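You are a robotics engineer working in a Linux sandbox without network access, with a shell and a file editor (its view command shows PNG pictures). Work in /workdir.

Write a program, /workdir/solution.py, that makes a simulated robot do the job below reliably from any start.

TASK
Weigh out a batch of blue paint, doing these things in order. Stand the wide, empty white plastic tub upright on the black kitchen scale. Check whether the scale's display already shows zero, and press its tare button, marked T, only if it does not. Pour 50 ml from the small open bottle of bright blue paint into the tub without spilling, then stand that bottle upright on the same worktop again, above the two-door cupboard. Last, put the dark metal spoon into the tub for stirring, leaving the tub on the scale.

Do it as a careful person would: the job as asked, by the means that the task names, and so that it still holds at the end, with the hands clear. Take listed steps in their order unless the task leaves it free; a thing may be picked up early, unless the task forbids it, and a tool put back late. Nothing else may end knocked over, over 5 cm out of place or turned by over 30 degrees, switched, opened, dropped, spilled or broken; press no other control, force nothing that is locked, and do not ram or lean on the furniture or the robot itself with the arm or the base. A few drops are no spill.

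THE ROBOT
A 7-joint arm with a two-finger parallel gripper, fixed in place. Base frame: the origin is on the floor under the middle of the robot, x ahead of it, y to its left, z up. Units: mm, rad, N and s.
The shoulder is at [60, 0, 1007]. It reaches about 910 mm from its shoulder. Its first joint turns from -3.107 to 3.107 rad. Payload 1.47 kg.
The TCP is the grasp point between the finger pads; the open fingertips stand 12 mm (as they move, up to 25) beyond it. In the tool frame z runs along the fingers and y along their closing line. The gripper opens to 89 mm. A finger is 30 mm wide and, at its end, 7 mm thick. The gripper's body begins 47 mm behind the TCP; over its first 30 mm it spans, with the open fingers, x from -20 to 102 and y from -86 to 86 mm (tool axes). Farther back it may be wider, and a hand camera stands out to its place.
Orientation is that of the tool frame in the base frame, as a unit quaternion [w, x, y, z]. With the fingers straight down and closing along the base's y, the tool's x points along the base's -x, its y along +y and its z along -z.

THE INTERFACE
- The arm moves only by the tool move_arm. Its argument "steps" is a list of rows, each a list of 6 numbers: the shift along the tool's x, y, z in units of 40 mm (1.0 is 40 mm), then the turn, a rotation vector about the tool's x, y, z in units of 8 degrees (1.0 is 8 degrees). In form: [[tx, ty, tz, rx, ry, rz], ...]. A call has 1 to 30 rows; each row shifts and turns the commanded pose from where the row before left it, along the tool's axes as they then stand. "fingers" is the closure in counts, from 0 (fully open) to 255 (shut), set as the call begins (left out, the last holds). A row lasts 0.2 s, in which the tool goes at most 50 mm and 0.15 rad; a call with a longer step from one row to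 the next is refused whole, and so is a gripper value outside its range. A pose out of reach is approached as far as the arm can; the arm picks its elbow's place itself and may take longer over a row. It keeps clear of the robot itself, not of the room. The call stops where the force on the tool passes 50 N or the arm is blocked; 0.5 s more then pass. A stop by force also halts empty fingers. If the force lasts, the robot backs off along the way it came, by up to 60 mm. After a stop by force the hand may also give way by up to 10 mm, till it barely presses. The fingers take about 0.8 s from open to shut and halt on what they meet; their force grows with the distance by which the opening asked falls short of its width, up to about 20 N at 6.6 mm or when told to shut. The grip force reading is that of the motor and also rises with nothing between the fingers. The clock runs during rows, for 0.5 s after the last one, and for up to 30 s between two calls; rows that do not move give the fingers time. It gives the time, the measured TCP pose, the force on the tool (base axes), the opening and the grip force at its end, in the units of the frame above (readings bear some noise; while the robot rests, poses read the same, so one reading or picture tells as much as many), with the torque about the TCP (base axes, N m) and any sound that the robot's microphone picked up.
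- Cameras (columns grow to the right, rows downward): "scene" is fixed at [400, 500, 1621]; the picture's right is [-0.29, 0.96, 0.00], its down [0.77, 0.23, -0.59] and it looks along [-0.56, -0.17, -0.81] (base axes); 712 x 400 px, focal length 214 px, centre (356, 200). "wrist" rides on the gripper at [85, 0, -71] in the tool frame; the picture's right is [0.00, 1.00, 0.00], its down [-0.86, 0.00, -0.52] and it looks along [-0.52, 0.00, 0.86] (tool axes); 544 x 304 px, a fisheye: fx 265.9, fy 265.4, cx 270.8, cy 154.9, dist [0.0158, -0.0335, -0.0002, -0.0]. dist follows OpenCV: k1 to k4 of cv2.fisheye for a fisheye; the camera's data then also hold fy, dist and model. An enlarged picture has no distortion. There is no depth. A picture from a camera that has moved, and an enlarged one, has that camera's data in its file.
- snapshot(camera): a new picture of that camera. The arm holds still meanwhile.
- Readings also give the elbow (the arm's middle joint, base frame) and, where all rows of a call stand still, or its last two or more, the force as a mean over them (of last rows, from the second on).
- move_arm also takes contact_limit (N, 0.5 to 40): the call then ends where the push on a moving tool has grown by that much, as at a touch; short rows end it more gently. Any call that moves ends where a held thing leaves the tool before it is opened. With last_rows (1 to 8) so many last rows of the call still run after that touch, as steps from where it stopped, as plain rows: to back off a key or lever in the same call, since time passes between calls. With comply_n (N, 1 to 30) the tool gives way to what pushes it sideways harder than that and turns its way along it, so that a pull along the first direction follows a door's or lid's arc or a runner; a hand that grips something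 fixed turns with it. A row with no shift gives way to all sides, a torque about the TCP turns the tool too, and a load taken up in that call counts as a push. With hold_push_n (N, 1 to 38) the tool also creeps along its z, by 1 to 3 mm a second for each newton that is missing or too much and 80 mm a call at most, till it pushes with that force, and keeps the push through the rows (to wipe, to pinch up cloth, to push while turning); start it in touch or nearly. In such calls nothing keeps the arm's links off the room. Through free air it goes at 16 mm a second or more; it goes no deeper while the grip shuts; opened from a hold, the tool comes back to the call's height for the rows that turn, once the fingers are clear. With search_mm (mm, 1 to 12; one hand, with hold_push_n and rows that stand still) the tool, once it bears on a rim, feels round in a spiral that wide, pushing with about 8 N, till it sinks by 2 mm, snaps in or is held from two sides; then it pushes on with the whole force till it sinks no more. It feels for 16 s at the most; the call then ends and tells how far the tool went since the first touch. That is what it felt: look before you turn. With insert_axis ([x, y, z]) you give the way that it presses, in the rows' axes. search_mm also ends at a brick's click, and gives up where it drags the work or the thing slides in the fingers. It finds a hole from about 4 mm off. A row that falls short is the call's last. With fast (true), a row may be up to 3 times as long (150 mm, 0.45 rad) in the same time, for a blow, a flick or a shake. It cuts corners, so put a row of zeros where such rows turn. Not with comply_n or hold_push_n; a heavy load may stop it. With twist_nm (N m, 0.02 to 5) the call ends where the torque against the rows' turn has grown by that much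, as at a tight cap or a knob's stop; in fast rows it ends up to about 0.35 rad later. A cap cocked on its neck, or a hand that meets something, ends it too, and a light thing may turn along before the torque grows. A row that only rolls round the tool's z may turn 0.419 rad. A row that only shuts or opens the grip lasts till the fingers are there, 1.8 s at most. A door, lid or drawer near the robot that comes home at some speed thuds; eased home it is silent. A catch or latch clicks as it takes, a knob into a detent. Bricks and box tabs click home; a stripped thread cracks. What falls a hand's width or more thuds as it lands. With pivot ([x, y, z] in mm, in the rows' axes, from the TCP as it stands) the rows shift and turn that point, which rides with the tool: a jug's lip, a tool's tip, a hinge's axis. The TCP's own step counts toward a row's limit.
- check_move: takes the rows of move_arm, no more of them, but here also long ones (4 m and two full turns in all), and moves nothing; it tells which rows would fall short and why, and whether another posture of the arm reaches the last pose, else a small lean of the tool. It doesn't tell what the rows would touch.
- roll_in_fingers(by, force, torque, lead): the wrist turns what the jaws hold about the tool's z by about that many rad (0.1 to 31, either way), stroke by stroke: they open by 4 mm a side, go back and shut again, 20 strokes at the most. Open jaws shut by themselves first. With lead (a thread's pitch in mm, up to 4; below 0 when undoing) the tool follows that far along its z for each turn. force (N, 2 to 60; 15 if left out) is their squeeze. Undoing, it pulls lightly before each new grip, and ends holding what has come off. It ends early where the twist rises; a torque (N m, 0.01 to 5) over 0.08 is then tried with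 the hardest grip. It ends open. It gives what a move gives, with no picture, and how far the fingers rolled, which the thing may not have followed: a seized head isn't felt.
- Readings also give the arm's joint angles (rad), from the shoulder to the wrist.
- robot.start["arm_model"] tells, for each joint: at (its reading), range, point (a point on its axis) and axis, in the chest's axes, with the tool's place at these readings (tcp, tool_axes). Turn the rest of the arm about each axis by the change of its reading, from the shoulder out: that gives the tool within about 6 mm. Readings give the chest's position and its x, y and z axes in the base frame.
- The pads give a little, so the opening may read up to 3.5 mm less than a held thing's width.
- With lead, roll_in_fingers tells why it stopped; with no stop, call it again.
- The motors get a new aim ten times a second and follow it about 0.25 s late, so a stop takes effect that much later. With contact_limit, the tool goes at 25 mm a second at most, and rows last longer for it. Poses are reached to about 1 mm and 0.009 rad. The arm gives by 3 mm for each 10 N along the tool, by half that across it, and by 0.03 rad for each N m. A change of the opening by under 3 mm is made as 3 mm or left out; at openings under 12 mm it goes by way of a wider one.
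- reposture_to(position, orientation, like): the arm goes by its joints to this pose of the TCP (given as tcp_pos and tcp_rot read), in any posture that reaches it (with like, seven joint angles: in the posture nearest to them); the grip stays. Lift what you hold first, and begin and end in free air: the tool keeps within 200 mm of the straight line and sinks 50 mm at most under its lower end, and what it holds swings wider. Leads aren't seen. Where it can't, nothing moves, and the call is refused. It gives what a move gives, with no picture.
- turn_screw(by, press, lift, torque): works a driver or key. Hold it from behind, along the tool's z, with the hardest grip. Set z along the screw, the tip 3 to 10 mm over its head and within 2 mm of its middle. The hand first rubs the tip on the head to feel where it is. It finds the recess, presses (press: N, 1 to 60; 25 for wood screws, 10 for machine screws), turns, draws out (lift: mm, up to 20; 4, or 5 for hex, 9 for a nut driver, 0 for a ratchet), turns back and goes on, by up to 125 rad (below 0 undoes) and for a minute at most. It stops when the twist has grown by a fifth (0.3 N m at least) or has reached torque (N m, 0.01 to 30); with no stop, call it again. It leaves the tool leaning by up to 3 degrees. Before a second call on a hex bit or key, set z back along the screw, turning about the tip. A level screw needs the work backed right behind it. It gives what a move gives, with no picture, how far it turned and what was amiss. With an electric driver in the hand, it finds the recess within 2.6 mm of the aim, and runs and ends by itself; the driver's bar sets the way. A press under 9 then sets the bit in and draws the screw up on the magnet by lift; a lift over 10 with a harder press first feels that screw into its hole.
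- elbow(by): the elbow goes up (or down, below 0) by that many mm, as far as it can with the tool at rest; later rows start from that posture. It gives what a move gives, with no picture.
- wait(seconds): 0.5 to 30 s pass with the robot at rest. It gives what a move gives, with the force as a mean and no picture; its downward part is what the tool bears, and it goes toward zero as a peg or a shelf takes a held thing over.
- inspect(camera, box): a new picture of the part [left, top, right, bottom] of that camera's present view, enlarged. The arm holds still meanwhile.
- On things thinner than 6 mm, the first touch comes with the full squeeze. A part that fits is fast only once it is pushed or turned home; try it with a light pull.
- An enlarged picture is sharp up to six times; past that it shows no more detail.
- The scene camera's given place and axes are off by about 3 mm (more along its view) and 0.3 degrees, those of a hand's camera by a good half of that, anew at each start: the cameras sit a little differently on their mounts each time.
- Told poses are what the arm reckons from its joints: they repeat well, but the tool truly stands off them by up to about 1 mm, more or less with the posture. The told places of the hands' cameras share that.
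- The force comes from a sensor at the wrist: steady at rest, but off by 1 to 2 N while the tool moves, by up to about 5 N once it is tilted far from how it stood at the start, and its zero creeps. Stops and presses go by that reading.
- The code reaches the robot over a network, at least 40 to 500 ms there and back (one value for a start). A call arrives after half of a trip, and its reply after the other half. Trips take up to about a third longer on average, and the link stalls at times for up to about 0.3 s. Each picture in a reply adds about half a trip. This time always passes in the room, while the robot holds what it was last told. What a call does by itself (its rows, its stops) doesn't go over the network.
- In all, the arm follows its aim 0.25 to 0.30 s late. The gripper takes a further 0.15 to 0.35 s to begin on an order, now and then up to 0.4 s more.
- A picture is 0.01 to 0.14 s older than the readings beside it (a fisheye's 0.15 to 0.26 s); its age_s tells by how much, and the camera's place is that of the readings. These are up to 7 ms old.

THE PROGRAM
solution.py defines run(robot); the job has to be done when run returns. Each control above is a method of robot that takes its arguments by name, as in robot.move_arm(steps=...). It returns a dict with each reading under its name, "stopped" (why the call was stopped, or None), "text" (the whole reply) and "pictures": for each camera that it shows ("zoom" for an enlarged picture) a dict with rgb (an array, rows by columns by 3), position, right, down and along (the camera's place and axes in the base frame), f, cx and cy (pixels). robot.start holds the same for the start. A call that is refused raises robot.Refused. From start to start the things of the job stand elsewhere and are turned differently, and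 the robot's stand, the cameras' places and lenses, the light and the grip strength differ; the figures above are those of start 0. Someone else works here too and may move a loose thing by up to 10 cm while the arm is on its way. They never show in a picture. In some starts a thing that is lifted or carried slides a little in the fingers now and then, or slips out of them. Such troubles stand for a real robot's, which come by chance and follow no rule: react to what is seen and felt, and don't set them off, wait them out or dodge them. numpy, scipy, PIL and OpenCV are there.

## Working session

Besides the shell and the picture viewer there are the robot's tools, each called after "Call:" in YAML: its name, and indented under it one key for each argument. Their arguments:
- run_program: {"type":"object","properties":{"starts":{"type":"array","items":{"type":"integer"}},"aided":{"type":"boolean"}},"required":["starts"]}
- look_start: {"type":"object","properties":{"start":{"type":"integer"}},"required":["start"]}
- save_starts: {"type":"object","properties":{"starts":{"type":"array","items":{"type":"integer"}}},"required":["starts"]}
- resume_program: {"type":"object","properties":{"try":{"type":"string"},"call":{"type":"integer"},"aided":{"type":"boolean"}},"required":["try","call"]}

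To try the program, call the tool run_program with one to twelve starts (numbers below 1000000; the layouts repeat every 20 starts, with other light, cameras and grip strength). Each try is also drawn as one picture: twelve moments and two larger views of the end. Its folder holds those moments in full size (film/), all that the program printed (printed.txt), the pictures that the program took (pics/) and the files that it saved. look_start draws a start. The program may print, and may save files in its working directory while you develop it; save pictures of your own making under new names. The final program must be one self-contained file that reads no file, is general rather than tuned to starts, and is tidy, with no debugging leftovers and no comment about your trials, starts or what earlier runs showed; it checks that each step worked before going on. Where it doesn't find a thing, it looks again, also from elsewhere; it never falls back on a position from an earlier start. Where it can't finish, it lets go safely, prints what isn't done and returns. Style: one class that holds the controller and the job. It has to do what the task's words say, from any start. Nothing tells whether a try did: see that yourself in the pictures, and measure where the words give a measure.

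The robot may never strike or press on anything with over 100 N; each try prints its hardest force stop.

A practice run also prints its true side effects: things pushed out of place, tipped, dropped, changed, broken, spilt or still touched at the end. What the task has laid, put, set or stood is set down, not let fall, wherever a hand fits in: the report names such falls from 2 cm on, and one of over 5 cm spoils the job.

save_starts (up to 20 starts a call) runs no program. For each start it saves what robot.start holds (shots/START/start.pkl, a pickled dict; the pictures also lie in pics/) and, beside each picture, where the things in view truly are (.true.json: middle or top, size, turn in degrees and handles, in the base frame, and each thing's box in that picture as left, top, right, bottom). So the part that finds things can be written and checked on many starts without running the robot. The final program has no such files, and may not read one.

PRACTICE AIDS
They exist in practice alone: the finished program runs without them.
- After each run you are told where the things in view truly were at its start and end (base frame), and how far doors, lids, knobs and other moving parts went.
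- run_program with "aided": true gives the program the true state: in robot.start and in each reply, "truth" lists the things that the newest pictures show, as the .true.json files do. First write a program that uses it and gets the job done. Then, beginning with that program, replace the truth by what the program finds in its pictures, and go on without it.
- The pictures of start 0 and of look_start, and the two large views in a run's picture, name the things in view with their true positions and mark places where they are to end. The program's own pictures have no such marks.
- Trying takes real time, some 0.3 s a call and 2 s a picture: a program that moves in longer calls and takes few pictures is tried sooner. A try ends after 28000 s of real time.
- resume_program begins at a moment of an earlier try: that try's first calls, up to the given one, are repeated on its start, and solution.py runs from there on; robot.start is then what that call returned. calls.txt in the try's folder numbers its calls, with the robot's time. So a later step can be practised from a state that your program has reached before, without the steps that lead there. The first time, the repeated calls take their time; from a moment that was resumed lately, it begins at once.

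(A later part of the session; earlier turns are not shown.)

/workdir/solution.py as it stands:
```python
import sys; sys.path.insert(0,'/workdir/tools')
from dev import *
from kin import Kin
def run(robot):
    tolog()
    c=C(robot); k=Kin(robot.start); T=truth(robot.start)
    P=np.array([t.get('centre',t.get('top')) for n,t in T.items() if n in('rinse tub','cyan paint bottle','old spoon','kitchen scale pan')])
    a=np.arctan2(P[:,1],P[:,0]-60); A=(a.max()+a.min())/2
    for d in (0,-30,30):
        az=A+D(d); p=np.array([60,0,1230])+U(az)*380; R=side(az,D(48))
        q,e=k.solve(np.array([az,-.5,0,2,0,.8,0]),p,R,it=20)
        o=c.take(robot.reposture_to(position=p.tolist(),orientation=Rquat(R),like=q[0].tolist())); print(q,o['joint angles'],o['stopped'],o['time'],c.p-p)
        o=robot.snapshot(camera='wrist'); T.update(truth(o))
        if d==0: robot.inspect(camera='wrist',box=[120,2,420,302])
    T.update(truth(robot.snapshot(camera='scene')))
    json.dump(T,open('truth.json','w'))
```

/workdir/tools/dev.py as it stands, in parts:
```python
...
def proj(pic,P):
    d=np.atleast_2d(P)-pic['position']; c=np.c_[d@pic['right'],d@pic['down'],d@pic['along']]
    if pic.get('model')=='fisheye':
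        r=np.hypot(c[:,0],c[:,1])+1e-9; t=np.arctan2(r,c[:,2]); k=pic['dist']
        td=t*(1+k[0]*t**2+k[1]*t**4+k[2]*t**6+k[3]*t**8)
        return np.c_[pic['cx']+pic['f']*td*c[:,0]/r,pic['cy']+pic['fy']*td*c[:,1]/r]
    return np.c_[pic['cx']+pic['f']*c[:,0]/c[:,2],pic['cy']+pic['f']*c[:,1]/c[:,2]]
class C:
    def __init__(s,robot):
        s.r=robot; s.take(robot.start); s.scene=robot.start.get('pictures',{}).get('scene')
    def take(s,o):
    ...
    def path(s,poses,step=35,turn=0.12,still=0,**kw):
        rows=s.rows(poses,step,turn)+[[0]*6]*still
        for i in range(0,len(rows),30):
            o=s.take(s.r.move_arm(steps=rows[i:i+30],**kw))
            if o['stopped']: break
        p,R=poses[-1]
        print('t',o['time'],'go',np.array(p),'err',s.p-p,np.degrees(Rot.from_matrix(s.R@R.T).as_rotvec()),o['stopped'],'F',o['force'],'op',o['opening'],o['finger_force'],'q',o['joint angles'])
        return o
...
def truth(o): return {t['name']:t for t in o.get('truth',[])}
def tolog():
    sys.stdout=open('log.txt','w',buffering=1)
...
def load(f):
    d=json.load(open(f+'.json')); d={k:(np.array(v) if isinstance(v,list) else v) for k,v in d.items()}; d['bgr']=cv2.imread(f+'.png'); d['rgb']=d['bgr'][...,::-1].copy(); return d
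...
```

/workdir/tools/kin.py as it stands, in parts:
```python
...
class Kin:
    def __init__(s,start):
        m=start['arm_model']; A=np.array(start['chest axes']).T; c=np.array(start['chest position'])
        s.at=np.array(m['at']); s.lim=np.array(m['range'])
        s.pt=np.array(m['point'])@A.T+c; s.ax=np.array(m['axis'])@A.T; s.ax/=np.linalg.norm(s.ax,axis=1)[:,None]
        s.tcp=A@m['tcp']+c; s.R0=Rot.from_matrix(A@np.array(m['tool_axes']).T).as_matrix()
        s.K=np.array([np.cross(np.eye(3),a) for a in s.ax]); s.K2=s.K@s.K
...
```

View /workdir/view/a.png

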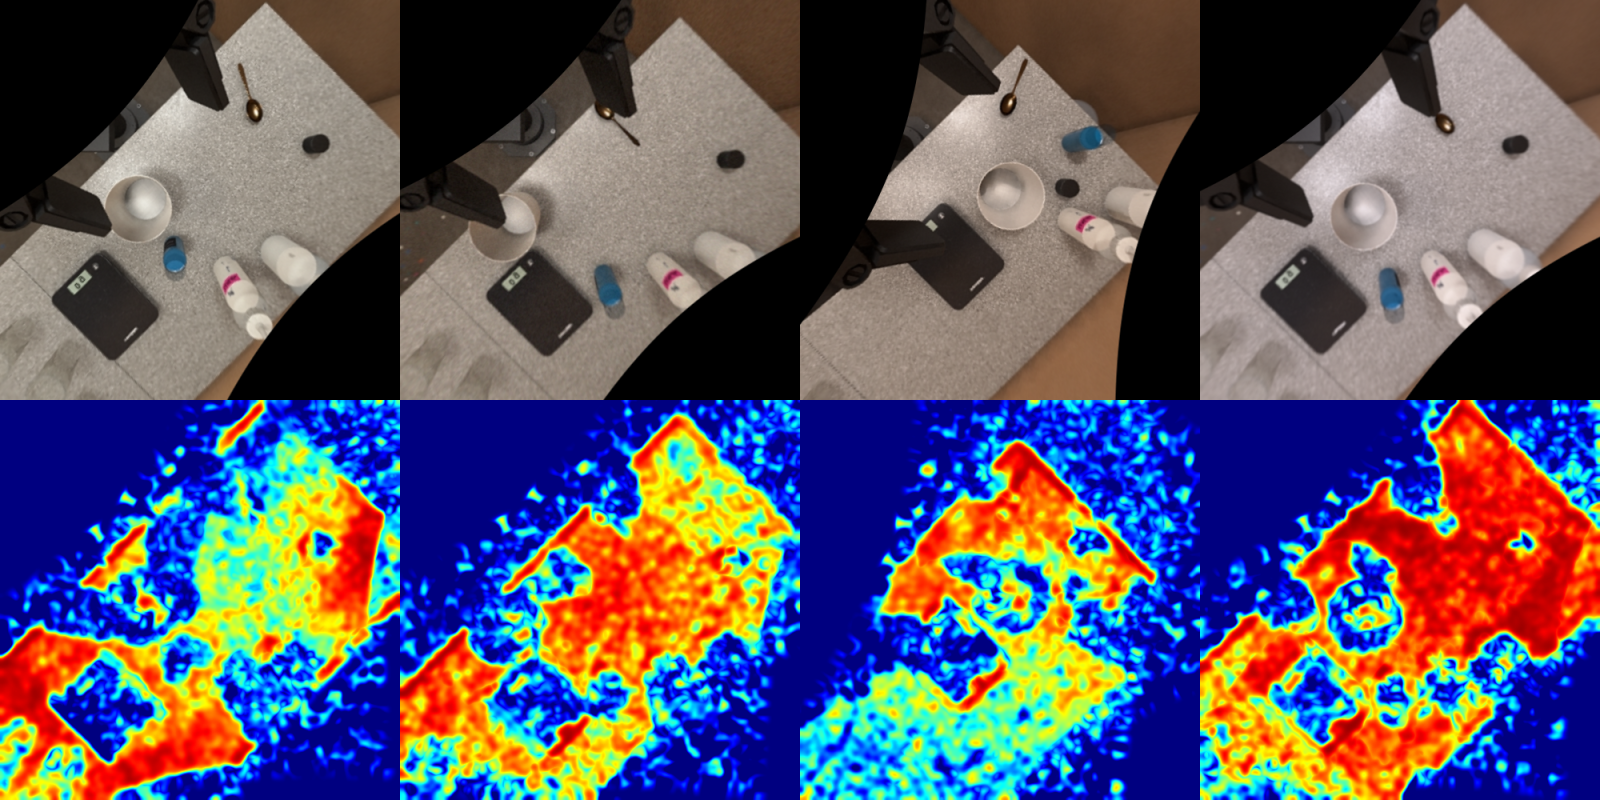

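View /workdir/view/a.png

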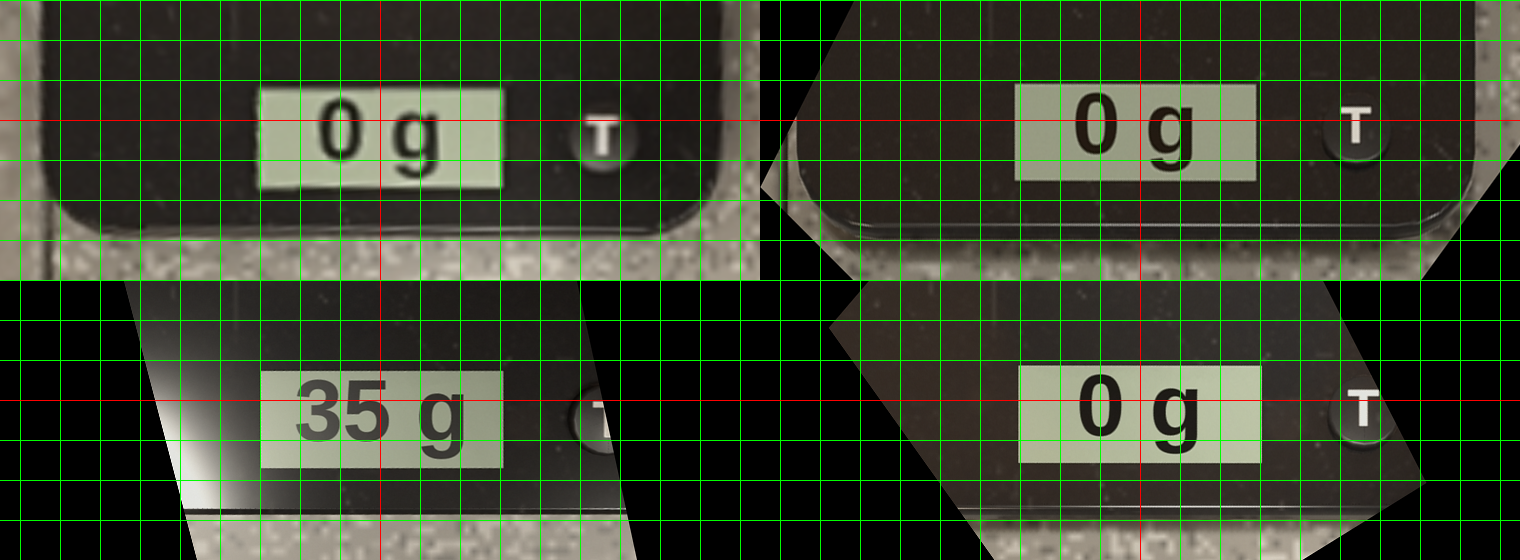

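```bash
cd /workdir
cat > src/a_head.py <<'E'
"""Weigh out a batch of blue paint.

The tub goes onto the scale, the scale is tared if need be, 50 ml are poured by
its display, the bottle goes back onto the worktop and the spoon into the tub.
Lengths are in mm, angles in rad and poses in the robot's base frame.
"""
import itertools

import cv2
import numpy as np
from scipy import ndimage, optimize
from scipy.spatial.transform import Rotation

UP = np.array([0.0, 0.0, 1.0])
DEG = np.pi / 180

# The batch.
BATCH_ML = 50.0
PAINT_G_PER_ML = 1.2

# The things. Places on the scale count from the middle of its pan, to the right
# and away from its reader; places on the spoon from its middle toward the handle.
WORKTOP_Z = 870.0
TUB_HEIGHT, TUB_RIM, TUB_FOOT = 120.0, 62.0, 48.0
BOTTLE_HEIGHT, BOTTLE_BODY, BOTTLE_NECK, BOTTLE_SHOULDER = 120.0, 24.5, 20.0, 88.0
BOTTLE_WALL = 1.2
SCALE_HEIGHT, SCALE_MIDDLE, SCALE_HALF = 18.0, (0.0, -18.0), (85.0, 110.0)
DISPLAY_MIDDLE, DISPLAY_HALF = (0.0, -104.0), (30.25, 12.0)
BUTTON_MIDDLE, BUTTON_HEIGHT = (55.0, -104.0), 3.0
SPOON_HALF, SPOON_BOWL_MIDDLE, SPOON_BOWL_HALF = 77.5, -47.0, (31.0, 19.5)
LOW_CLUTTER, TALL_CLUTTER = 45.0, 220.0

# The robot. The arm is kept inside these joint angles, where it moves predictably.
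FULL_OPENING = 89.0
JOINTS_LOW = np.array([-2.8, -1.5, -1.9, 0.62, -2.6, -1.1, -2.8])
JOINTS_HIGH = np.array([2.8, 1.5, 1.9, 2.85, 2.6, 2.7, 2.8])
SURVEY_STEP = 10 * DEG


def unit(azimuth):
    """Level unit vectors."""
    return np.stack([np.cos(azimuth), np.sin(azimuth), np.zeros_like(azimuth, float)], -1)


def bearing(vector):
    return np.arctan2(vector[..., 1], vector[..., 0])


def wrap(angle):
    return (angle + np.pi) % (2 * np.pi) - np.pi


def turn(axis, angle):
    """Rotation matrices about unit axes."""
    vectors = np.asarray(axis) * np.asarray(angle, float)[..., None]
    matrices = Rotation.from_rotvec(vectors.reshape(-1, 3)).as_matrix()
    return matrices.reshape(vectors.shape + (3,))


def turn_vector(matrices):
    vectors = Rotation.from_matrix(matrices.reshape(-1, 3, 3)).as_rotvec()
    return vectors.reshape(matrices.shape[:-1])


def inverse(matrices):
    return np.swapaxes(matrices, -1, -2)


def apply(matrices, vectors):
    return np.einsum("...ij,...j->...i", matrices, vectors)


def tool_axes(azimuth, pitch, roll=0.0):
    """The tool pointing along an azimuth and pitched down; at no roll its camera is on top."""
    return turn(UP, azimuth) @ turn([0, 1, 0], np.pi / 2 + pitch) @ turn(UP, np.pi + roll)


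def combinations(*options):
    """One array for each list of options, together holding every combination."""
    return [a.ravel() for a in np.meshgrid(*options, indexing="ij")]


def blur(image, sigma):
    return cv2.GaussianBlur(np.asarray(image, np.float32), (0, 0), sigma)


E
cat > src/b_core.py <<'E'
class PaintJob:
    """The robot's controller, and the job that it does."""

    def __init__(self, robot):
        self.robot = robot
        self.note(robot.start)
        model = robot.start["arm_model"]
        axes = np.array(robot.start["chest axes"]).T
        chest = np.array(robot.start["chest position"])
        self.model_angles = np.array(model["at"])
        self.model_points = np.array(model["point"]) @ axes.T + chest
        self.model_axes = np.array(model["axis"]) @ axes.T
        self.model_axes /= np.linalg.norm(self.model_axes, axis=1, keepdims=True)
        self.model_tcp = axes @ model["tcp"] + chest
        self.model_tool = Rotation.from_matrix(axes @ np.array(model["tool_axes"]).T).as_matrix()
        self.shoulder = self.model_points[0]
        lens = robot.start["pictures"]["wrist"]
        self.lens = {key: lens[key] for key in ("f", "fy", "cx", "cy", "dist", "model") if key in lens}
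        self.lens_size = lens["rgb"].shape[1::-1]
        self.lens_place = (np.array(lens["position"]) - self.p) @ self.R
        self.lens_axes = {key: np.array(lens[key]) @ self.R for key in ("right", "down", "along")}
        self.first_azimuth = self.azimuth_of(self.p)
        self.tint = np.ones(3, np.float32)
        self.things = {}
        self.clutter = None
        self.load = None

    # ------------------------------------------------------------------ the arm

    def note(self, reply):
        """Keeps the readings of a reply."""
        self.p = np.array(reply["tcp_pos"], float)
        self.R = Rotation.from_quat(np.roll(reply["tcp_rot"], -1)).as_matrix()
        self.q = np.array(reply["joint angles"], float)
        self.opening = reply["opening"]
        self.time = reply["time"]
        return reply

    def azimuth_of(self, point):
        return bearing(point - self.shoulder)

    def forward(self, q):
        """For rows of joint angles: TCP, tool axes, and each joint's point and axis."""
        R = np.broadcast_to(np.eye(3), (len(q), 3, 3))
        shift = np.zeros((len(q), 3))
        points, axes = np.empty((2, len(q), 7, 3))
        for joint, (point, axis) in enumerate(zip(self.model_points, self.model_axes)):
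            points[:, joint], axes[:, joint] = R @ point + shift, R @ axis
            angle = (q[:, joint] - self.model_angles[joint])[:, None, None]
            cross = np.cross(np.eye(3), axis)
            R = R @ (np.eye(3) + np.sin(angle) * cross + (1 - np.cos(angle)) * (cross @ cross))
            shift = points[:, joint] - R @ point
        return R @ self.model_tcp + shift, R @ self.model_tool, points, axes

    def solve(self, q, p, R, rounds=3):
        """The joint angles nearest to q at the poses, and how far these are still missed."""
        lever = 300.0
        for _ in range(rounds):
            tcp, tool, points, axes = self.forward(q)
            error = np.c_[(p - tcp) / lever, turn_vector(R @ inverse(tool))]
            rates = np.concatenate([np.cross(axes, tcp[:, None] - points) / lever, axes], 2)
            pull = np.linalg.solve(inverse(rates) @ rates + 1e-3 * np.eye(6), error[..., None])
            q = q + (rates @ pull)[..., 0]
        return q, np.linalg.norm(error, axis=1) * lever

    def rehearse(self, p, R, q=None):
        """Joint angles along paths (path, pose, ...), and each path's least room in the joints."""
        q = np.array(np.broadcast_to(self.q if q is None else q, (len(p), 7)))
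        low = np.minimum(JOINTS_LOW, q - 0.02)
        high = np.maximum(JOINTS_HIGH, q + 0.02)
        joints = np.zeros(p.shape[:2] + (7,))
        room = np.full(len(p), 0.4)
        for i in range(p.shape[1]):
            alive = np.flatnonzero(room > 0)
            if len(alive):
                new, missed = self.solve(q[alive], p[alive, i], R[alive, i])
                lost = (missed > 2) | (np.abs(new - q[alive]).max(1) > 0.5)
                spare = np.minimum(new - low[alive], high[alive] - new).min(1)
                room[alive] = np.where(lost, -1, np.minimum(room[alive], spare))
                q[alive] = new
            joints[:, i] = q
        return joints, room

    def path(self, *poses, winding=0):
        """Paths of short steps through poses, each of which may be a batch of choices.

        They curve round the shoulder, and turn about the vertical by the short way,
        or by the long way in the legs where winding is set.
        """
        count = max(len(np.reshape(part, (-1,) + tail)) for pose in poses
                    for part, tail in zip(pose, ((3,), (3, 3))))
        poses = [(np.broadcast_to(p, (count, 3)), np.broadcast_to(R, (count, 3, 3))) for p, R in poses]
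        winding = np.broadcast_to(winding, (count, len(poses) - 1))
        places, axes = [poses[0][0][:, None]], [poses[0][1][:, None]]
        for leg, ((p0, R0), (p1, R1)) in enumerate(zip(poses, poses[1:])):
            change = R1 @ inverse(R0)
            quaternion = Rotation.from_matrix(change).as_quat()
            yaw = wrap(2 * np.arctan2(quaternion[:, 2], quaternion[:, 3]))
            swing = turn_vector(turn(UP, -yaw) @ change)
            yaw = yaw - winding[:, leg] * 2 * np.pi * np.sign(yaw)
            length = np.linalg.norm(p1 - p0, axis=1)
            steps = max(length.max() / 22, (np.abs(yaw) + np.linalg.norm(swing, axis=1)).max() / 0.16)
            t = np.linspace(0, 1, int(steps) + 2)[1:]
            line = p0[:, None] + (p1 - p0)[:, None] * t[:, None]
            r0, r1 = (np.linalg.norm((p - self.shoulder)[:, :2], axis=1)[:, None] for p in (p0, p1))
            a0, a1 = self.azimuth_of(p0)[:, None], self.azimuth_of(p1)[:, None]
            arc = self.shoulder + unit(a0 + wrap(a1 - a0) * t) * (r0 + (r1 - r0) * t)[..., None]
            line[..., :2] = np.where((length > 150)[:, None, None], arc[..., :2], line[..., :2])
            places.append(line)
            axes.append(turn(UP, yaw[:, None] * t) @ turn(swing[:, None], t) @ R0[:, None])
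        return np.concatenate(places, 1), np.concatenate(axes, 1)

    # ------------------------------------------------------------------ keeping clear

    @staticmethod
    def fingertip(opening):
        """How far the fingertips stand beyond the TCP."""
        return 23.5 - 11.5 * (opening / FULL_OPENING) ** 2

    @staticmethod
    def counts(opening):
        return int(np.clip(round(255 * (1 - opening / FULL_OPENING)), 0, 255))

    def finger_boxes(self, opening):
        """Pads, knuckles and outer links as (low corner, high corner) in the tool's axes."""
        tip, y = self.fingertip(opening), opening / 2
        one = np.array([[(-15, y, tip - 38), (15, y + 9, tip)],
                        [(-13, y - 4, -47), (13, y + 19, tip - 36)],
                        [(-8, y, -80), (8, y + 41, -40)]])
        return np.concatenate([one, one * [1, -1, 1]])

    @staticmethod
    def box_points(boxes, spacing=24):
        points = []
        for low, high in np.asarray(boxes, float):
            sides = [np.linspace(a, b, int(abs(b - a) / spacing) + 2) for a, b in zip(low, high)]
            points += list(itertools.product(*sides))
        return np.array(points)

    def hand_points(self, opening, fingers=True):
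        body = [[(-21, -46, -62), (21, 46, -47)], [(-29, -55, -108), (29, 55, -85)],
                [(-38, -52, -150), (38, 52, -130)], [(-58, -18, -118), (-40, 18, -78)],
                [(68, -18, -92), (102, 18, -54)], [(40, -7, -120), (60, 7, -97)]]
        moving = self.finger_boxes(opening)
        return self.box_points(np.concatenate([body, moving if fingers else moving[[2, 5]]]))

    @staticmethod
    def beside_or_above(sideways, above):
        """The distance from an upright thing, given those from its outline and its top."""
        outside = np.hypot(np.maximum(sideways, 0), np.maximum(above, 0))
        return outside + np.minimum(np.maximum(sideways, above), 0)

    def distance(self, points, skip=()):
        """How far points are from the worktop and what stands on it, bar the skipped things."""
        height = points[..., 2] - WORKTOP_Z
        nearest = np.full(height.shape, 200.0) if "worktop" in skip else np.minimum(height, 200.0)
        for name, (place, yaw) in self.things.items():
            if name in skip or name == "spoon":
                continue
            x, y, z = (points[..., i] - place[i] for i in range(3))
            if name == "scale":
                u = x * np.cos(yaw) + y * np.sin(yaw) - SCALE_MIDDLE[0]
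                v = y * np.cos(yaw) - x * np.sin(yaw) - SCALE_MIDDLE[1]
                sideways, top = np.maximum(np.abs(u) - SCALE_HALF[0], np.abs(v) - SCALE_HALF[1]), 0
            elif name == "tub":
                radius = TUB_FOOT + (TUB_RIM + 1 - TUB_FOOT) * np.clip(z / TUB_HEIGHT, 0, 1)
                sideways, top = np.hypot(x, y) - radius, TUB_HEIGHT
            else:
                sideways, top = np.hypot(x, y) - BOTTLE_BODY, BOTTLE_HEIGHT
            nearest = np.minimum(nearest, self.beside_or_above(sideways, z - top))
        if self.clutter is not None:
            for top, gaps in self.clutter["gaps"]:
                nearest = np.minimum(nearest, self.beside_or_above(self.on_map(gaps, points), height - top))
        return nearest

    def on_map(self, layer, points):
        """The values of a layer of the worktop's map at points."""
        cell = np.rint((points[..., :2] - self.clutter["corner"]) / self.clutter["pitch"]).astype(int)
        return layer[cell[..., 1].clip(0, len(layer) - 1), cell[..., 0].clip(0, layer.shape[1] - 1)]

    def clearance(self, p, R, points, skip=()):
        """For each path, the least distance of points that ride with the tool."""
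        return np.array([self.distance(points @ inverse(axes) + places[:, None], skip).min()
                         for places, axes in zip(p, R)])

    def arm_clearance(self, joints):
        """For each path, the least distance of wrist, forearm and elbow."""
        tcp, tool, points, axes = self.forward(joints.reshape(-1, 7))
        elbow, wrist = points[:, 3], points[:, 5]
        balls = [(tcp - tool[..., 2] * back, 50) for back in (170, 210, 250)]
        balls += [(wrist + axes[:, 5] * side, 50) for side in (-55, 0, 55)]
        balls += [(wrist + (elbow - wrist) * t, 70) for t in np.linspace(0.25, 1, 5)]
        gaps = np.min([self.distance(centres) - radius for centres, radius in balls], 0)
        return gaps.reshape(joints.shape[:2]).min(1)

    def rate(self, p, R, points, skip=(), q=None):
        """For each path: its room in the joints, its least clearance and its last joint angles."""
        joints, room = self.rehearse(p, R, q)
        gap = np.full(len(p), -100.0)
        good = room > 0
        if good.any():
            gap[good] = np.minimum(self.clearance(p[good], R[good], points, skip),
                                   self.arm_clearance(joints[good]))
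        return room, gap, joints[:, -1]

    def moving_points(self, opening=None):
        """The hand and what it holds, in the tool's axes."""
        hand = self.hand_points(self.opening if opening is None else opening)
        return hand if self.load is None else np.concatenate([hand, self.load["points"]])

    def route(self, p, R, opening=None, skip=(), start=None, margin=25.0):
        """A clear path to a pose as (places, axes, last joint angles), or None.

        Ways that rise, swerve or turn the long way round are tried beside the direct one.
        """
        p0, R0, q0 = start or (self.p, self.R, self.q)
        points = self.moving_points(opening)
        ends = min(self.clearance(a[None, None], b[None, None], points, skip)[0] for a, b in ((p0, R0), (p, R)))
        wanted = min(margin, max(ends - 3, 2.0))
        inward = -unit(self.azimuth_of((p0 + p) / 2))
        for rises, swerves in (([0, 40], [0, 60]), ([0, 40, 90, 140, 200, 260], [-110, -55, 0, 60, 120, 190])):
            rise, swerve, long_way = combinations(rises, swerves, [0, 1])
            top = np.maximum(min(p0[2], p[2]) + rise, max(p0[2], p[2]))
            above0, above1 = (a + UP * np.minimum(top - a[2], rise)[:, None] for a in (p0, p))
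            winding = np.outer(long_way, [0, 1, 0])
            places, axes = self.path((p0, R0), (above0, R0), (above1, R), (p, R), winding=winding)
            run = np.linalg.norm(np.diff(places[..., :2], axis=1, prepend=places[:, :1, :2]), axis=2).cumsum(1)
            bulge = np.sin(np.pi * run / np.maximum(run[:, -1:], 1)) * np.minimum(run[:, -1:] / 150, 1)
            places = places + inward * (swerve[:, None] * bulge)[..., None]
            room, gap, q = self.rate(places, axes, points, skip, q0)
            cost = rise + 0.6 * np.abs(swerve) + 30 * long_way - 250 * room - 2 * np.minimum(gap, 45)
            if self.load is not None:
                cost = cost + 400 * (~self.on_map(self.clutter["worktop"], places)).mean(1)
            for i in np.argsort(cost):
                if room[i] > 0 and gap[i] >= wanted:
                    return places[i], axes[i], q[i]
        return None

    # ------------------------------------------------------------------ moving

    def rows(self, places, axes, speed, spin):
        """Rows of move_arm from the present pose along a path, at mm and rad a row."""
        places = np.concatenate([[self.p], np.reshape(places, (-1, 3))])
        axes = np.concatenate([[self.R], np.reshape(axes, (-1, 3, 3))])
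        shifts, turns = np.diff(places, axis=0), turn_vector(inverse(axes[:-1]) @ axes[1:])
        lasts = np.maximum(np.linalg.norm(shifts, axis=1) / speed, np.linalg.norm(turns, axis=1) / spin)
        ends = np.r_[0, np.cumsum(lasts + 1e-9)]
        count = int(np.ceil(ends[-1]))
        pace = np.ones(count) if count < 4 else np.r_[0.35, 0.7, np.ones(count - 2), 0.7, 0.35]
        times = np.r_[0, np.cumsum(pace)] * ends[-1] / pace.sum()
        leg = np.clip(np.searchsorted(ends, times, "right") - 1, 0, len(lasts) - 1)
        part = np.clip((times - ends[leg]) / np.diff(ends)[leg], 0, 1)
        p, R = places[leg] + shifts[leg] * part[:, None], axes[leg] @ turn(turns[leg], part)
        return np.c_[apply(inverse(R[:-1]), np.diff(p, axis=0)) / 40,
                     turn_vector(inverse(R[:-1]) @ R[1:]) / (8 * DEG)].tolist()

    def follow(self, places, axes, speed=32.0, spin=0.11, **options):
        """Moves along a path, and checks that its end was reached."""
        rows = self.rows(places, axes, speed, spin) + [[0.0] * 6]
        for first in range(0, len(rows), 30):
            reply = self.note(self.robot.move_arm(steps=rows[first:first + 30], **options))
            if reply["stopped"]:
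                raise RuntimeError("the arm was stopped: " + str(reply["stopped"]))
        missed = np.linalg.norm(self.p - np.reshape(places, (-1, 3))[-1])
        twisted = np.linalg.norm(turn_vector(self.R.T @ np.reshape(axes, (-1, 3, 3))[-1]))
        if missed > 8 or twisted > 4 * DEG:
            raise RuntimeError("the arm fell short of its aim")

    def shift(self, vector, **options):
        self.follow(self.p + vector, self.R, **options)

    def feasible(self, places, axes):
        """Whether the robot itself expects to follow a path."""
        picks = np.unique(np.linspace(0, len(places) - 1, 29).round().astype(int))
        p, R = np.concatenate([[self.p], places[picks]]), np.concatenate([[self.R], axes[picks]])
        rows = np.c_[apply(inverse(R[:-1]), np.diff(p, axis=0)) / 40,
                     turn_vector(inverse(R[:-1]) @ R[1:]) / (8 * DEG)]
        return "would fall short" not in self.robot.check_move(steps=rows.tolist())["text"]

    def touch(self, vector, force, speed=3.0, **options):
        """Moves slowly by a vector until something is felt; gives the reply if it was."""
        rows = self.rows(self.p + vector, self.R, max(speed, np.linalg.norm(vector) / 27), 0.1)
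        reply = self.note(self.robot.move_arm(steps=rows, contact_limit=force, **options))
        return reply if reply["stopped"] else None

    def set_fingers(self, opening):
        self.note(self.robot.move_arm(steps=[[0.0] * 6] * 6, fingers=self.counts(opening)))

    def rest(self, seconds=0.5):
        self.note(self.robot.wait(seconds=seconds))

    def station(self, azimuth):
        """A pose high over the worktop, with the camera looking down on it."""
        place = self.shoulder + unit(np.float64(azimuth)) * 380
        place[2] = WORKTOP_Z + 360
        return place, tool_axes(azimuth, 46 * DEG)

    def go_to_station(self, azimuth):
        """Brings the empty hand to a station, with the elbow straight up."""
        if self.p[2] < WORKTOP_Z + 300:
            here = self.azimuth_of(self.p)
            ways = (self.route(*self.station(here + side * DEG)) for side in (0, 25, -25))
            way = next((way for way in ways if way), None)
            if way:
                self.follow(*way[:2])
            else:
                self.shift(UP * (WORKTOP_Z + 300 - self.p[2]) - unit(here) * 60)
        p, R = self.station(azimuth)
        q, _ = self.solve(np.array([[wrap(azimuth), -0.8, 0, 2.25, 0, 0.95, 0]]), p, R, rounds=12)
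        reply = self.note(self.robot.reposture_to(
            position=p.tolist(), orientation=np.roll(Rotation.from_matrix(R).as_quat(), 1).tolist(),
            like=q[0].tolist()))
        if reply["stopped"]:
            raise RuntimeError("the arm was stopped: " + str(reply["stopped"]))

E
cat > src/c_vision.py <<'E'
    # ------------------------------------------------------------------ pictures

    @staticmethod
    def project(view, points):
        """The pixels at which points show in a view."""
        rays = points - view["position"]
        x, y, z = (rays @ view[key] for key in ("right", "down", "along"))
        if view.get("model") == "fisheye":
            off = np.hypot(x, y) + 1e-9
            angle = np.minimum(np.arctan2(off, z), 1.4)
            gain = angle * np.polyval(np.r_[view["dist"][::-1], 1], angle ** 2) / off
        else:
            gain = 1 / np.maximum(z, 1e-3)
        return np.stack([view["cx"] - 0.5 + view["f"] * gain * x,
                         view["cy"] - 0.5 + view.get("fy", view["f"]) * gain * y], -1)

    def sample(self, view, image, points):
        """An image of a view, read off at a grid of points."""
        pixels = self.project(view, points).clip(-1e4, 1e4).astype(np.float32)
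        return cv2.remap(np.asarray(image, np.float32), pixels, None, cv2.INTER_LINEAR)

    def silhouette(self, view, size, bodies):
        """The mask of convex bodies, each given by points, in a view."""
        mask = np.zeros(size[::-1], np.uint8)
        for points in bodies:
            pixels = self.project(view, points).clip(-2e4, 2e4).round().astype(np.int32)
            cv2.fillConvexPoly(mask, cv2.convexHull(pixels), 1)
        return mask

    def camera_at(self, p, R):
        """The hand camera's data with the tool at a pose."""
        axes = {key: R @ axis for key, axis in self.lens_axes.items()}
        return dict(self.lens, position=p + R @ self.lens_place, **axes)

    def open_view(self, view, size, p, R, opening, bodies=()):
        """The part of a hand camera's view that the fingers and some bodies leave free."""
        fingers = [self.box_points([box], 100) @ R.T + p for box in self.finger_boxes(opening)]
        hidden = cv2.dilate(self.silhouette(view, size, fingers + list(bodies)), np.ones((9, 9), np.uint8))
        if view.get("model") == "fisheye":
            rows, columns = np.indices(hidden.shape)
            hidden[np.hypot(columns - size[0] / 2, rows - size[1] / 2) > 0.49 * size[0]] = 1
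        return 1 - hidden

    def prepare(self, picture):
        view = {key: np.asarray(value) if isinstance(value, list) else value for key, value in picture.items()}
        view["size"] = view["rgb"].shape[1::-1]
        view["free"] = self.open_view(view, view["size"], self.p, self.R, self.opening)
        view["grey"] = view["rgb"].astype(np.float32).mean(2)
        return view

    def look(self):
        self.rest()
        return self.prepare(self.robot.snapshot(camera="wrist")["pictures"]["wrist"])

    def look_closely(self, point, radius, settle=True):
        """An enlarged picture of the ball round a point, or None if that is out of view."""
        camera = self.camera_at(self.p, self.R)
        pixel = self.project(camera, point)
        half = max(radius * camera["f"] / np.linalg.norm(point - camera["position"]), 30)
        box = np.clip([pixel - half, pixel + half], 0, self.lens_size).round().astype(int)
        if np.any(box[1] - box[0] < half):
            return None
        if settle:
            self.rest()
        return self.prepare(self.robot.inspect(camera="wrist", box=box.ravel().tolist())["pictures"]["zoom"])

    @staticmethod
    def grid(middle, z, half, pitch, yaw=0.0):
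        """Points of a level square; its columns run along yaw."""
        steps = np.arange(-round(half / pitch), round(half / pitch) + 1) * pitch
        columns, rows = np.meshgrid(steps, steps)
        return ([middle[0], middle[1], z] + columns[..., None] * unit(yaw)
                + rows[..., None] * unit(yaw + np.pi / 2))

    @staticmethod
    def rings(place, axes, profile, count=24):
        """Points on a round thing, given as (radius, height) pairs along its z axis."""
        around = unit(np.linspace(0, 2 * np.pi, count, endpoint=False))
        return np.concatenate([around * radius + UP * height for radius, height in profile]) @ axes.T + place

    def tub_points(self, place):
        return self.rings(place, np.eye(3), [(TUB_FOOT, 0), (55, 60), (TUB_RIM + 1, TUB_HEIGHT)])

    def bottle_points(self, place, axes=np.eye(3)):
        profile = [(BOTTLE_BODY, z) for z in np.linspace(0, BOTTLE_SHOULDER, 6)]
        return self.rings(place, axes, profile + [(BOTTLE_NECK, 104), (BOTTLE_NECK, BOTTLE_HEIGHT)], 12)

    def on_scale(self, spot, scale=None):
        place, yaw = scale or self.things["scale"]
        spot = np.asarray(spot, float)
        return place + spot[..., :1] * unit(yaw) + spot[..., 1:] * unit(yaw + np.pi / 2)

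    def mosaic(self, views, images, points, share=0.5, masks=None):
        """Lays images of views over a grid: a quantile of their values, and how many views saw each point."""
        layers = np.array([self.sample(view, image, points) for view, image in zip(views, images)])
        masks = masks or [view["free"] for view in views]
        seen = np.array([self.sample(view, mask, points) > 0.99 for view, mask in zip(views, masks)])
        count = seen.sum(0)
        ordered = np.sort(np.where(seen, layers, np.inf), 0)
        rank = (np.maximum(count - 1, 0) * share).round().astype(int)
        return np.where(count > 0, np.take_along_axis(ordered, rank[None], 0)[0], 0), count

    def unhidden(self, view, names):
        """The part of a view that is hidden neither by the hand nor by the named things."""
        shapes = {"tub": self.tub_points, "bottle": self.bottle_points}
        bodies = [shapes[name](self.things[name][0]) for name in names if name in self.things]
        return view["free"] & (1 - cv2.dilate(self.silhouette(view, view["size"], bodies), np.ones((7, 7), np.uint8)))

    @staticmethod
    def match(image, seen, points, pattern, reach, yaws):
        """Where a pattern correlates best with an image over a grid: (score, place, yaw).

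        pattern(u, v) gives its values and their weights, within reach of its origin.
        """
        pitch = np.linalg.norm(points[0, 1] - points[0, 0])
        steps = np.arange(-round(reach / pitch), round(reach / pitch) + 1) * pitch
        x, y = np.meshgrid(steps, steps)
        seen = seen.astype(np.float32)
        image = (image - np.median(image[seen > 0]) if seen.any() else image).astype(np.float32) * seen
        best = (-1.0, None, None)
        for yaw in yaws:
            value, weight = pattern(x * np.cos(yaw) + y * np.sin(yaw), y * np.cos(yaw) - x * np.sin(yaw))
            weight = weight / weight.sum()

            def total(a, b):
                return cv2.filter2D(a, -1, b.astype(np.float32), borderType=cv2.BORDER_CONSTANT)

            cover = np.maximum(total(seen, weight), 1e-3)
            mean_i, mean_p = total(image, weight) / cover, total(seen, weight * value) / cover
            spread_i = np.maximum(total(image ** 2, weight) / cover - mean_i ** 2, 0) + 0.01
            spread_p = np.maximum(total(seen, weight * value ** 2) / cover - mean_p ** 2, 0) + 0.01
            score = (total(image, weight * value) / cover - mean_i * mean_p) / np.sqrt(spread_i * spread_p)
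            score = score * np.minimum(cover / 0.85, 1)
            at = np.unravel_index(score.argmax(), score.shape)
            if score[at] > best[0]:
                best = (float(score[at]), points[at].copy(), wrap(yaw))
        return best

    # ------------------------------------------------------------------ finding the things

    def find_tub(self, views, middle, half, floor):
        """The tub standing at a height, found by its round rim: (score, place, yaw)."""
        for pitch, width in ((2.5, 2.5), (1.0, 1.6)):
            points = self.grid(middle, floor + TUB_HEIGHT, half + 75, pitch)
            offsets = self.grid([0, 0], 0, 70, pitch)
            ring = np.exp(-0.5 * ((np.linalg.norm(offsets, axis=2) - TUB_RIM + 0.5) / width) ** 2)
            ring, twice = (ring / ring.sum()).astype(np.float32), (2 * bearing(offsets)).astype(np.float32)
            fields = np.zeros((3,) + points.shape[:2], np.float32)
            for view in views:
                seen = cv2.erode(self.sample(view, view["free"], points), np.ones((5, 5), np.uint8)) > 0.99
                gy, gx = np.gradient(blur(self.sample(view, np.log(view["grey"] + 10), points), 0.8) / pitch)
                strength = gx ** 2 + gy ** 2 + 0.015 ** 2
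                fields += np.array([(gx ** 2 - gy ** 2) / strength, 2 * gx * gy / strength, seen]) * seen
            along, across, cover = (cv2.filter2D(field, -1, kernel, borderType=cv2.BORDER_CONSTANT) for field, kernel
                                    in zip(fields, (ring * np.cos(twice), ring * np.sin(twice), ring)))
            score = (along + across) / np.maximum(cover, 0.6 * len(views))
            at = np.unravel_index(score.argmax(), score.shape)
            middle, half = points[at], 8
        return float(score[at]), middle - UP * TUB_HEIGHT, 0.0

    @staticmethod
    def scale_pattern(u, v):
        """The scale's front: a light display and a T on black, and the light worktop round it."""
        def within(middle, half):
            return np.clip(0.5 - np.maximum(np.abs(u - middle[0]) - half[0], np.abs(v - middle[1]) - half[1]) / 2, 0, 1)

        v = v + DISPLAY_MIDDLE[1]
        display, body = within(DISPLAY_MIDDLE, DISPLAY_HALF), within(SCALE_MIDDLE, SCALE_HALF)
        text = within(DISPLAY_MIDDLE, (22, 10))
        light = display + 1 - body + 0.6 * within(BUTTON_MIDDLE, (2, 4))
        near = within(DISPLAY_MIDDLE, np.add(DISPLAY_HALF, 8))
        return light, within((0, -100), (100, 42)) * (1 + 5 * near) * (1 - 0.8 * text)

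    def find_scale(self, views, middle, half, yaws):
        """The scale, with its display near a point: (score, middle of its pan, yaw)."""
        images = [np.log(view["grey"] + 10) for view in views]
        masks = [self.unhidden(view, ["tub", "bottle"]) for view in views]
        for pitch in (3.0, 1.0):
            points = self.grid(middle, WORKTOP_Z + SCALE_HEIGHT, half + 110, pitch)
            image, count = self.mosaic(views, images, points, 0.3, masks)
            score, middle, yaw = self.match(image, count > 0, points, self.scale_pattern, 110, yaws)
            half, yaws = 6, yaw + np.arange(-4, 5) * DEG
        return score, self.on_scale(np.negative(DISPLAY_MIDDLE), (middle, yaw)), yaw

    def blueness(self, view):
        red, green, blue = np.moveaxis(blur(view["rgb"], 0.7) / self.tint, 2, 0)
        return np.clip(np.minimum(blue - red, 1.5 * (green - red)) / (blue + red + 12) / 0.3, 0, 1)

    def paint_outline(self, view, mask, point):
        """The extent of the blue patch round a point, as (directions, reaches in px), where it is unhidden."""
        blue = cv2.morphologyEx(((self.blueness(view) > 0.6) & (mask > 0)).astype(np.uint8),
                                cv2.MORPH_OPEN, np.ones((3, 3), np.uint8))
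        around = self.silhouette(view, view["size"], [self.rings(point, np.eye(3), [(20, -30), (20, 30)])])
        labels, _ = ndimage.label(blue)
        pixels = np.argwhere(np.isin(labels, labels[(around > 0) & (blue > 0)]))[:, ::-1]
        if len(pixels) < 40:
            return np.zeros((0, 2)), np.zeros(0)
        directions = unit(np.linspace(0, 2 * np.pi, 32, endpoint=False))[:, :2]
        tips = pixels[(pixels @ directions.T).argmax(0)]
        inner = cv2.erode(mask, np.ones((7, 7), np.uint8), borderValue=0)[tips[:, 1], tips[:, 0]] > 0
        return directions[inner], (tips * directions).sum(1)[inner] + 0.5

    def find_bottle(self, views, middle, half):
        """The bottle, found by the upright column of paint in it: (score, place, the paint's level)."""
        masks = [self.unhidden(view, ["tub"]) for view in views]
        points = self.grid(middle, WORKTOP_Z, half, 4.0)
        votes, cover = np.zeros((2,) + points.shape[:2])
        for view, mask in zip(views, masks):
            blue = self.blueness(view)
            for z in (10, 30, 50):
                seen = self.sample(view, mask, points + UP * z)
                votes += seen * self.sample(view, blue, points + UP * z)
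                cover += seen
        score = blur(votes / np.maximum(cover, 1.2 * len(views)), 3)
        at = np.unravel_index(score.argmax(), score.shape)
        outlines = [self.paint_outline(view, mask, points[at] + UP * 40) for view, mask in zip(views, masks)]
        if sum(len(reaches) for _, reaches in outlines) < 16:
            return 0.0, points[at], 0.0

        def misfit(guess):
            radius = BOTTLE_BODY - BOTTLE_WALL
            column = self.rings([guess[0], guess[1], WORKTOP_Z], np.eye(3), [(radius, 2), (radius, guess[2])], 48)
            return np.concatenate([((self.project(view, column) @ directions.T).max(0) - reaches)
                                   * np.linalg.norm(column.mean(0) - view["position"]) / view["f"]
                                   for view, (directions, reaches) in zip(views, outlines)])

        fit = optimize.least_squares(misfit, [*points[at][:2], 70], loss="cauchy", f_scale=1.5)
        agrees = np.mean(np.abs(fit.fun) < 4) if 25 < fit.x[2] < BOTTLE_HEIGHT else 0
        return float(min(score[at], agrees)), np.array([*fit.x[:2], WORKTOP_Z]), fit.x[2]

    @staticmethod
    def spoon_pattern(u, v):
        """The spoon's outline from above, with a margin of worktop."""
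        bowl = (np.hypot((u - SPOON_BOWL_MIDDLE) / SPOON_BOWL_HALF[0], v / SPOON_BOWL_HALF[1]) - 1) * SPOON_BOWL_HALF[1]
        width = np.interp(u, [-16, 0, 66, SPOON_HALF], [3.2, 2.2, 6.6, 3.5])
        handle = np.maximum(np.abs(v) - width, np.abs(u - 30) - SPOON_HALF + 30)
        weight = np.where(bowl < 2, 1.0, 3.0 * (handle < 8) + 1.0 * (bowl < 10))
        return np.clip(0.5 - np.minimum(bowl, handle) / 3, 0, 1), weight

    def metal(self, view):
        """How much darker or browner than the worktop round it each pixel is."""
        rgb = blur(view["rgb"], 0.7) / self.tint
        grey = rgb.mean(2)
        size = int(100 * view["f"] / (view["position"][2] - WORKTOP_Z) / 4) | 1
        small = cv2.resize(grey, None, fx=0.25, fy=0.25, interpolation=cv2.INTER_AREA)
        ground = cv2.resize(ndimage.percentile_filter(small, 70, size=min(size, 61)), view["size"])
        brown = (rgb[..., 0] - rgb[..., 2]) / (rgb[..., 0] + rgb[..., 2] + 10)
        return np.clip(np.maximum((1 - grey / (ground + 1) - 0.2) / 0.45, (brown - 0.04) / 0.16), 0, 1)

    def find_spoon(self, views, middle, half):
        """The spoon lying on the worktop: (score, its middle, yaw of its handle)."""
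        images = [self.metal(view) for view in views]
        masks = [self.unhidden(view, ["tub", "bottle"]) for view in views]
        yaws = np.arange(0, 360, 5) * DEG
        for pitch in (2.5, 1.0):
            points = self.grid(middle, WORKTOP_Z + 7, half + 90, pitch)
            image, count = self.mosaic(views, images, points, 0.5, masks)
            seen = (count > 0) & self.on_map(self.clutter["worktop"], points)
            score, middle, yaw = self.match(image, seen, points, self.spoon_pattern, 90, yaws)
            half, yaws = 8, yaw + np.arange(-5, 6) * DEG
        return score, middle - UP * 7, yaw

    # ------------------------------------------------------------------ the survey

    def bare_worktop(self, views, points):
        """For each pair of neighbouring views, where both show the same speckle at the worktop's height."""
        speckle = []
        for view in views:
            image = self.sample(view, np.log(view["grey"] + 10), points)
            detail = blur(image, 0.7) - blur(image, 2.2)
            seen = cv2.erode(self.sample(view, view["free"], points), np.ones((7, 7), np.uint8)) > 0.99
            speckle.append(seen * detail / np.sqrt(blur(detail ** 2, 1.6) + 0.003 ** 2))
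        return [blur(a * b, 3.5) / np.sqrt(np.maximum(blur(a * a, 3.5), 0.4) * np.maximum(blur(b * b, 3.5), 0.4))
                for a, b in zip(speckle, speckle[1:])]

E
cat > tools/build.sh <<'E'
#!/bin/bash
# build.sh        -> final program; build.sh dev X -> with the dev hooks of tools/X.py
cd /workdir
cat src/*.py > job.py
if [ "$1" = dev ]; then cat job.py > solution.py; printf '\nimport sys; sys.path.insert(0,"/workdir/tools")\nexec(open("/workdir/tools/%s.py").read())\n' "${2:-hook}" >> solution.py; else cp job.py solution.py; fi
python3 -m pyflakes job.py 2>/dev/null; python3 -c "import ast;ast.parse(open('/workdir/solution.py').read())"
E
chmod +x tools/build.sh
cat > tools/sweep.py <<'E'
from dev import tolog, truth, json
def run(robot):
    tolog(); j=PaintJob(robot); T=truth(robot.start)
    P=np.array([t.get('centre',t.get('top')) for n,t in T.items() if n in('rinse tub','cyan paint bottle','old spoon','kitchen scale pan')])
    a=j.azimuth_of(P)
    for az in np.arange(a.min()-12*DEG,a.max()+22*DEG,10*DEG):
        j.go_to_station(az); j.rest(); o=robot.snapshot(camera='wrist'); T.update(truth(o)); print(az,j.p,j.q)
    json.dump(T,open('truth.json','w'))
E
tools/build.sh dev sweep
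```

```text
(no output)
```

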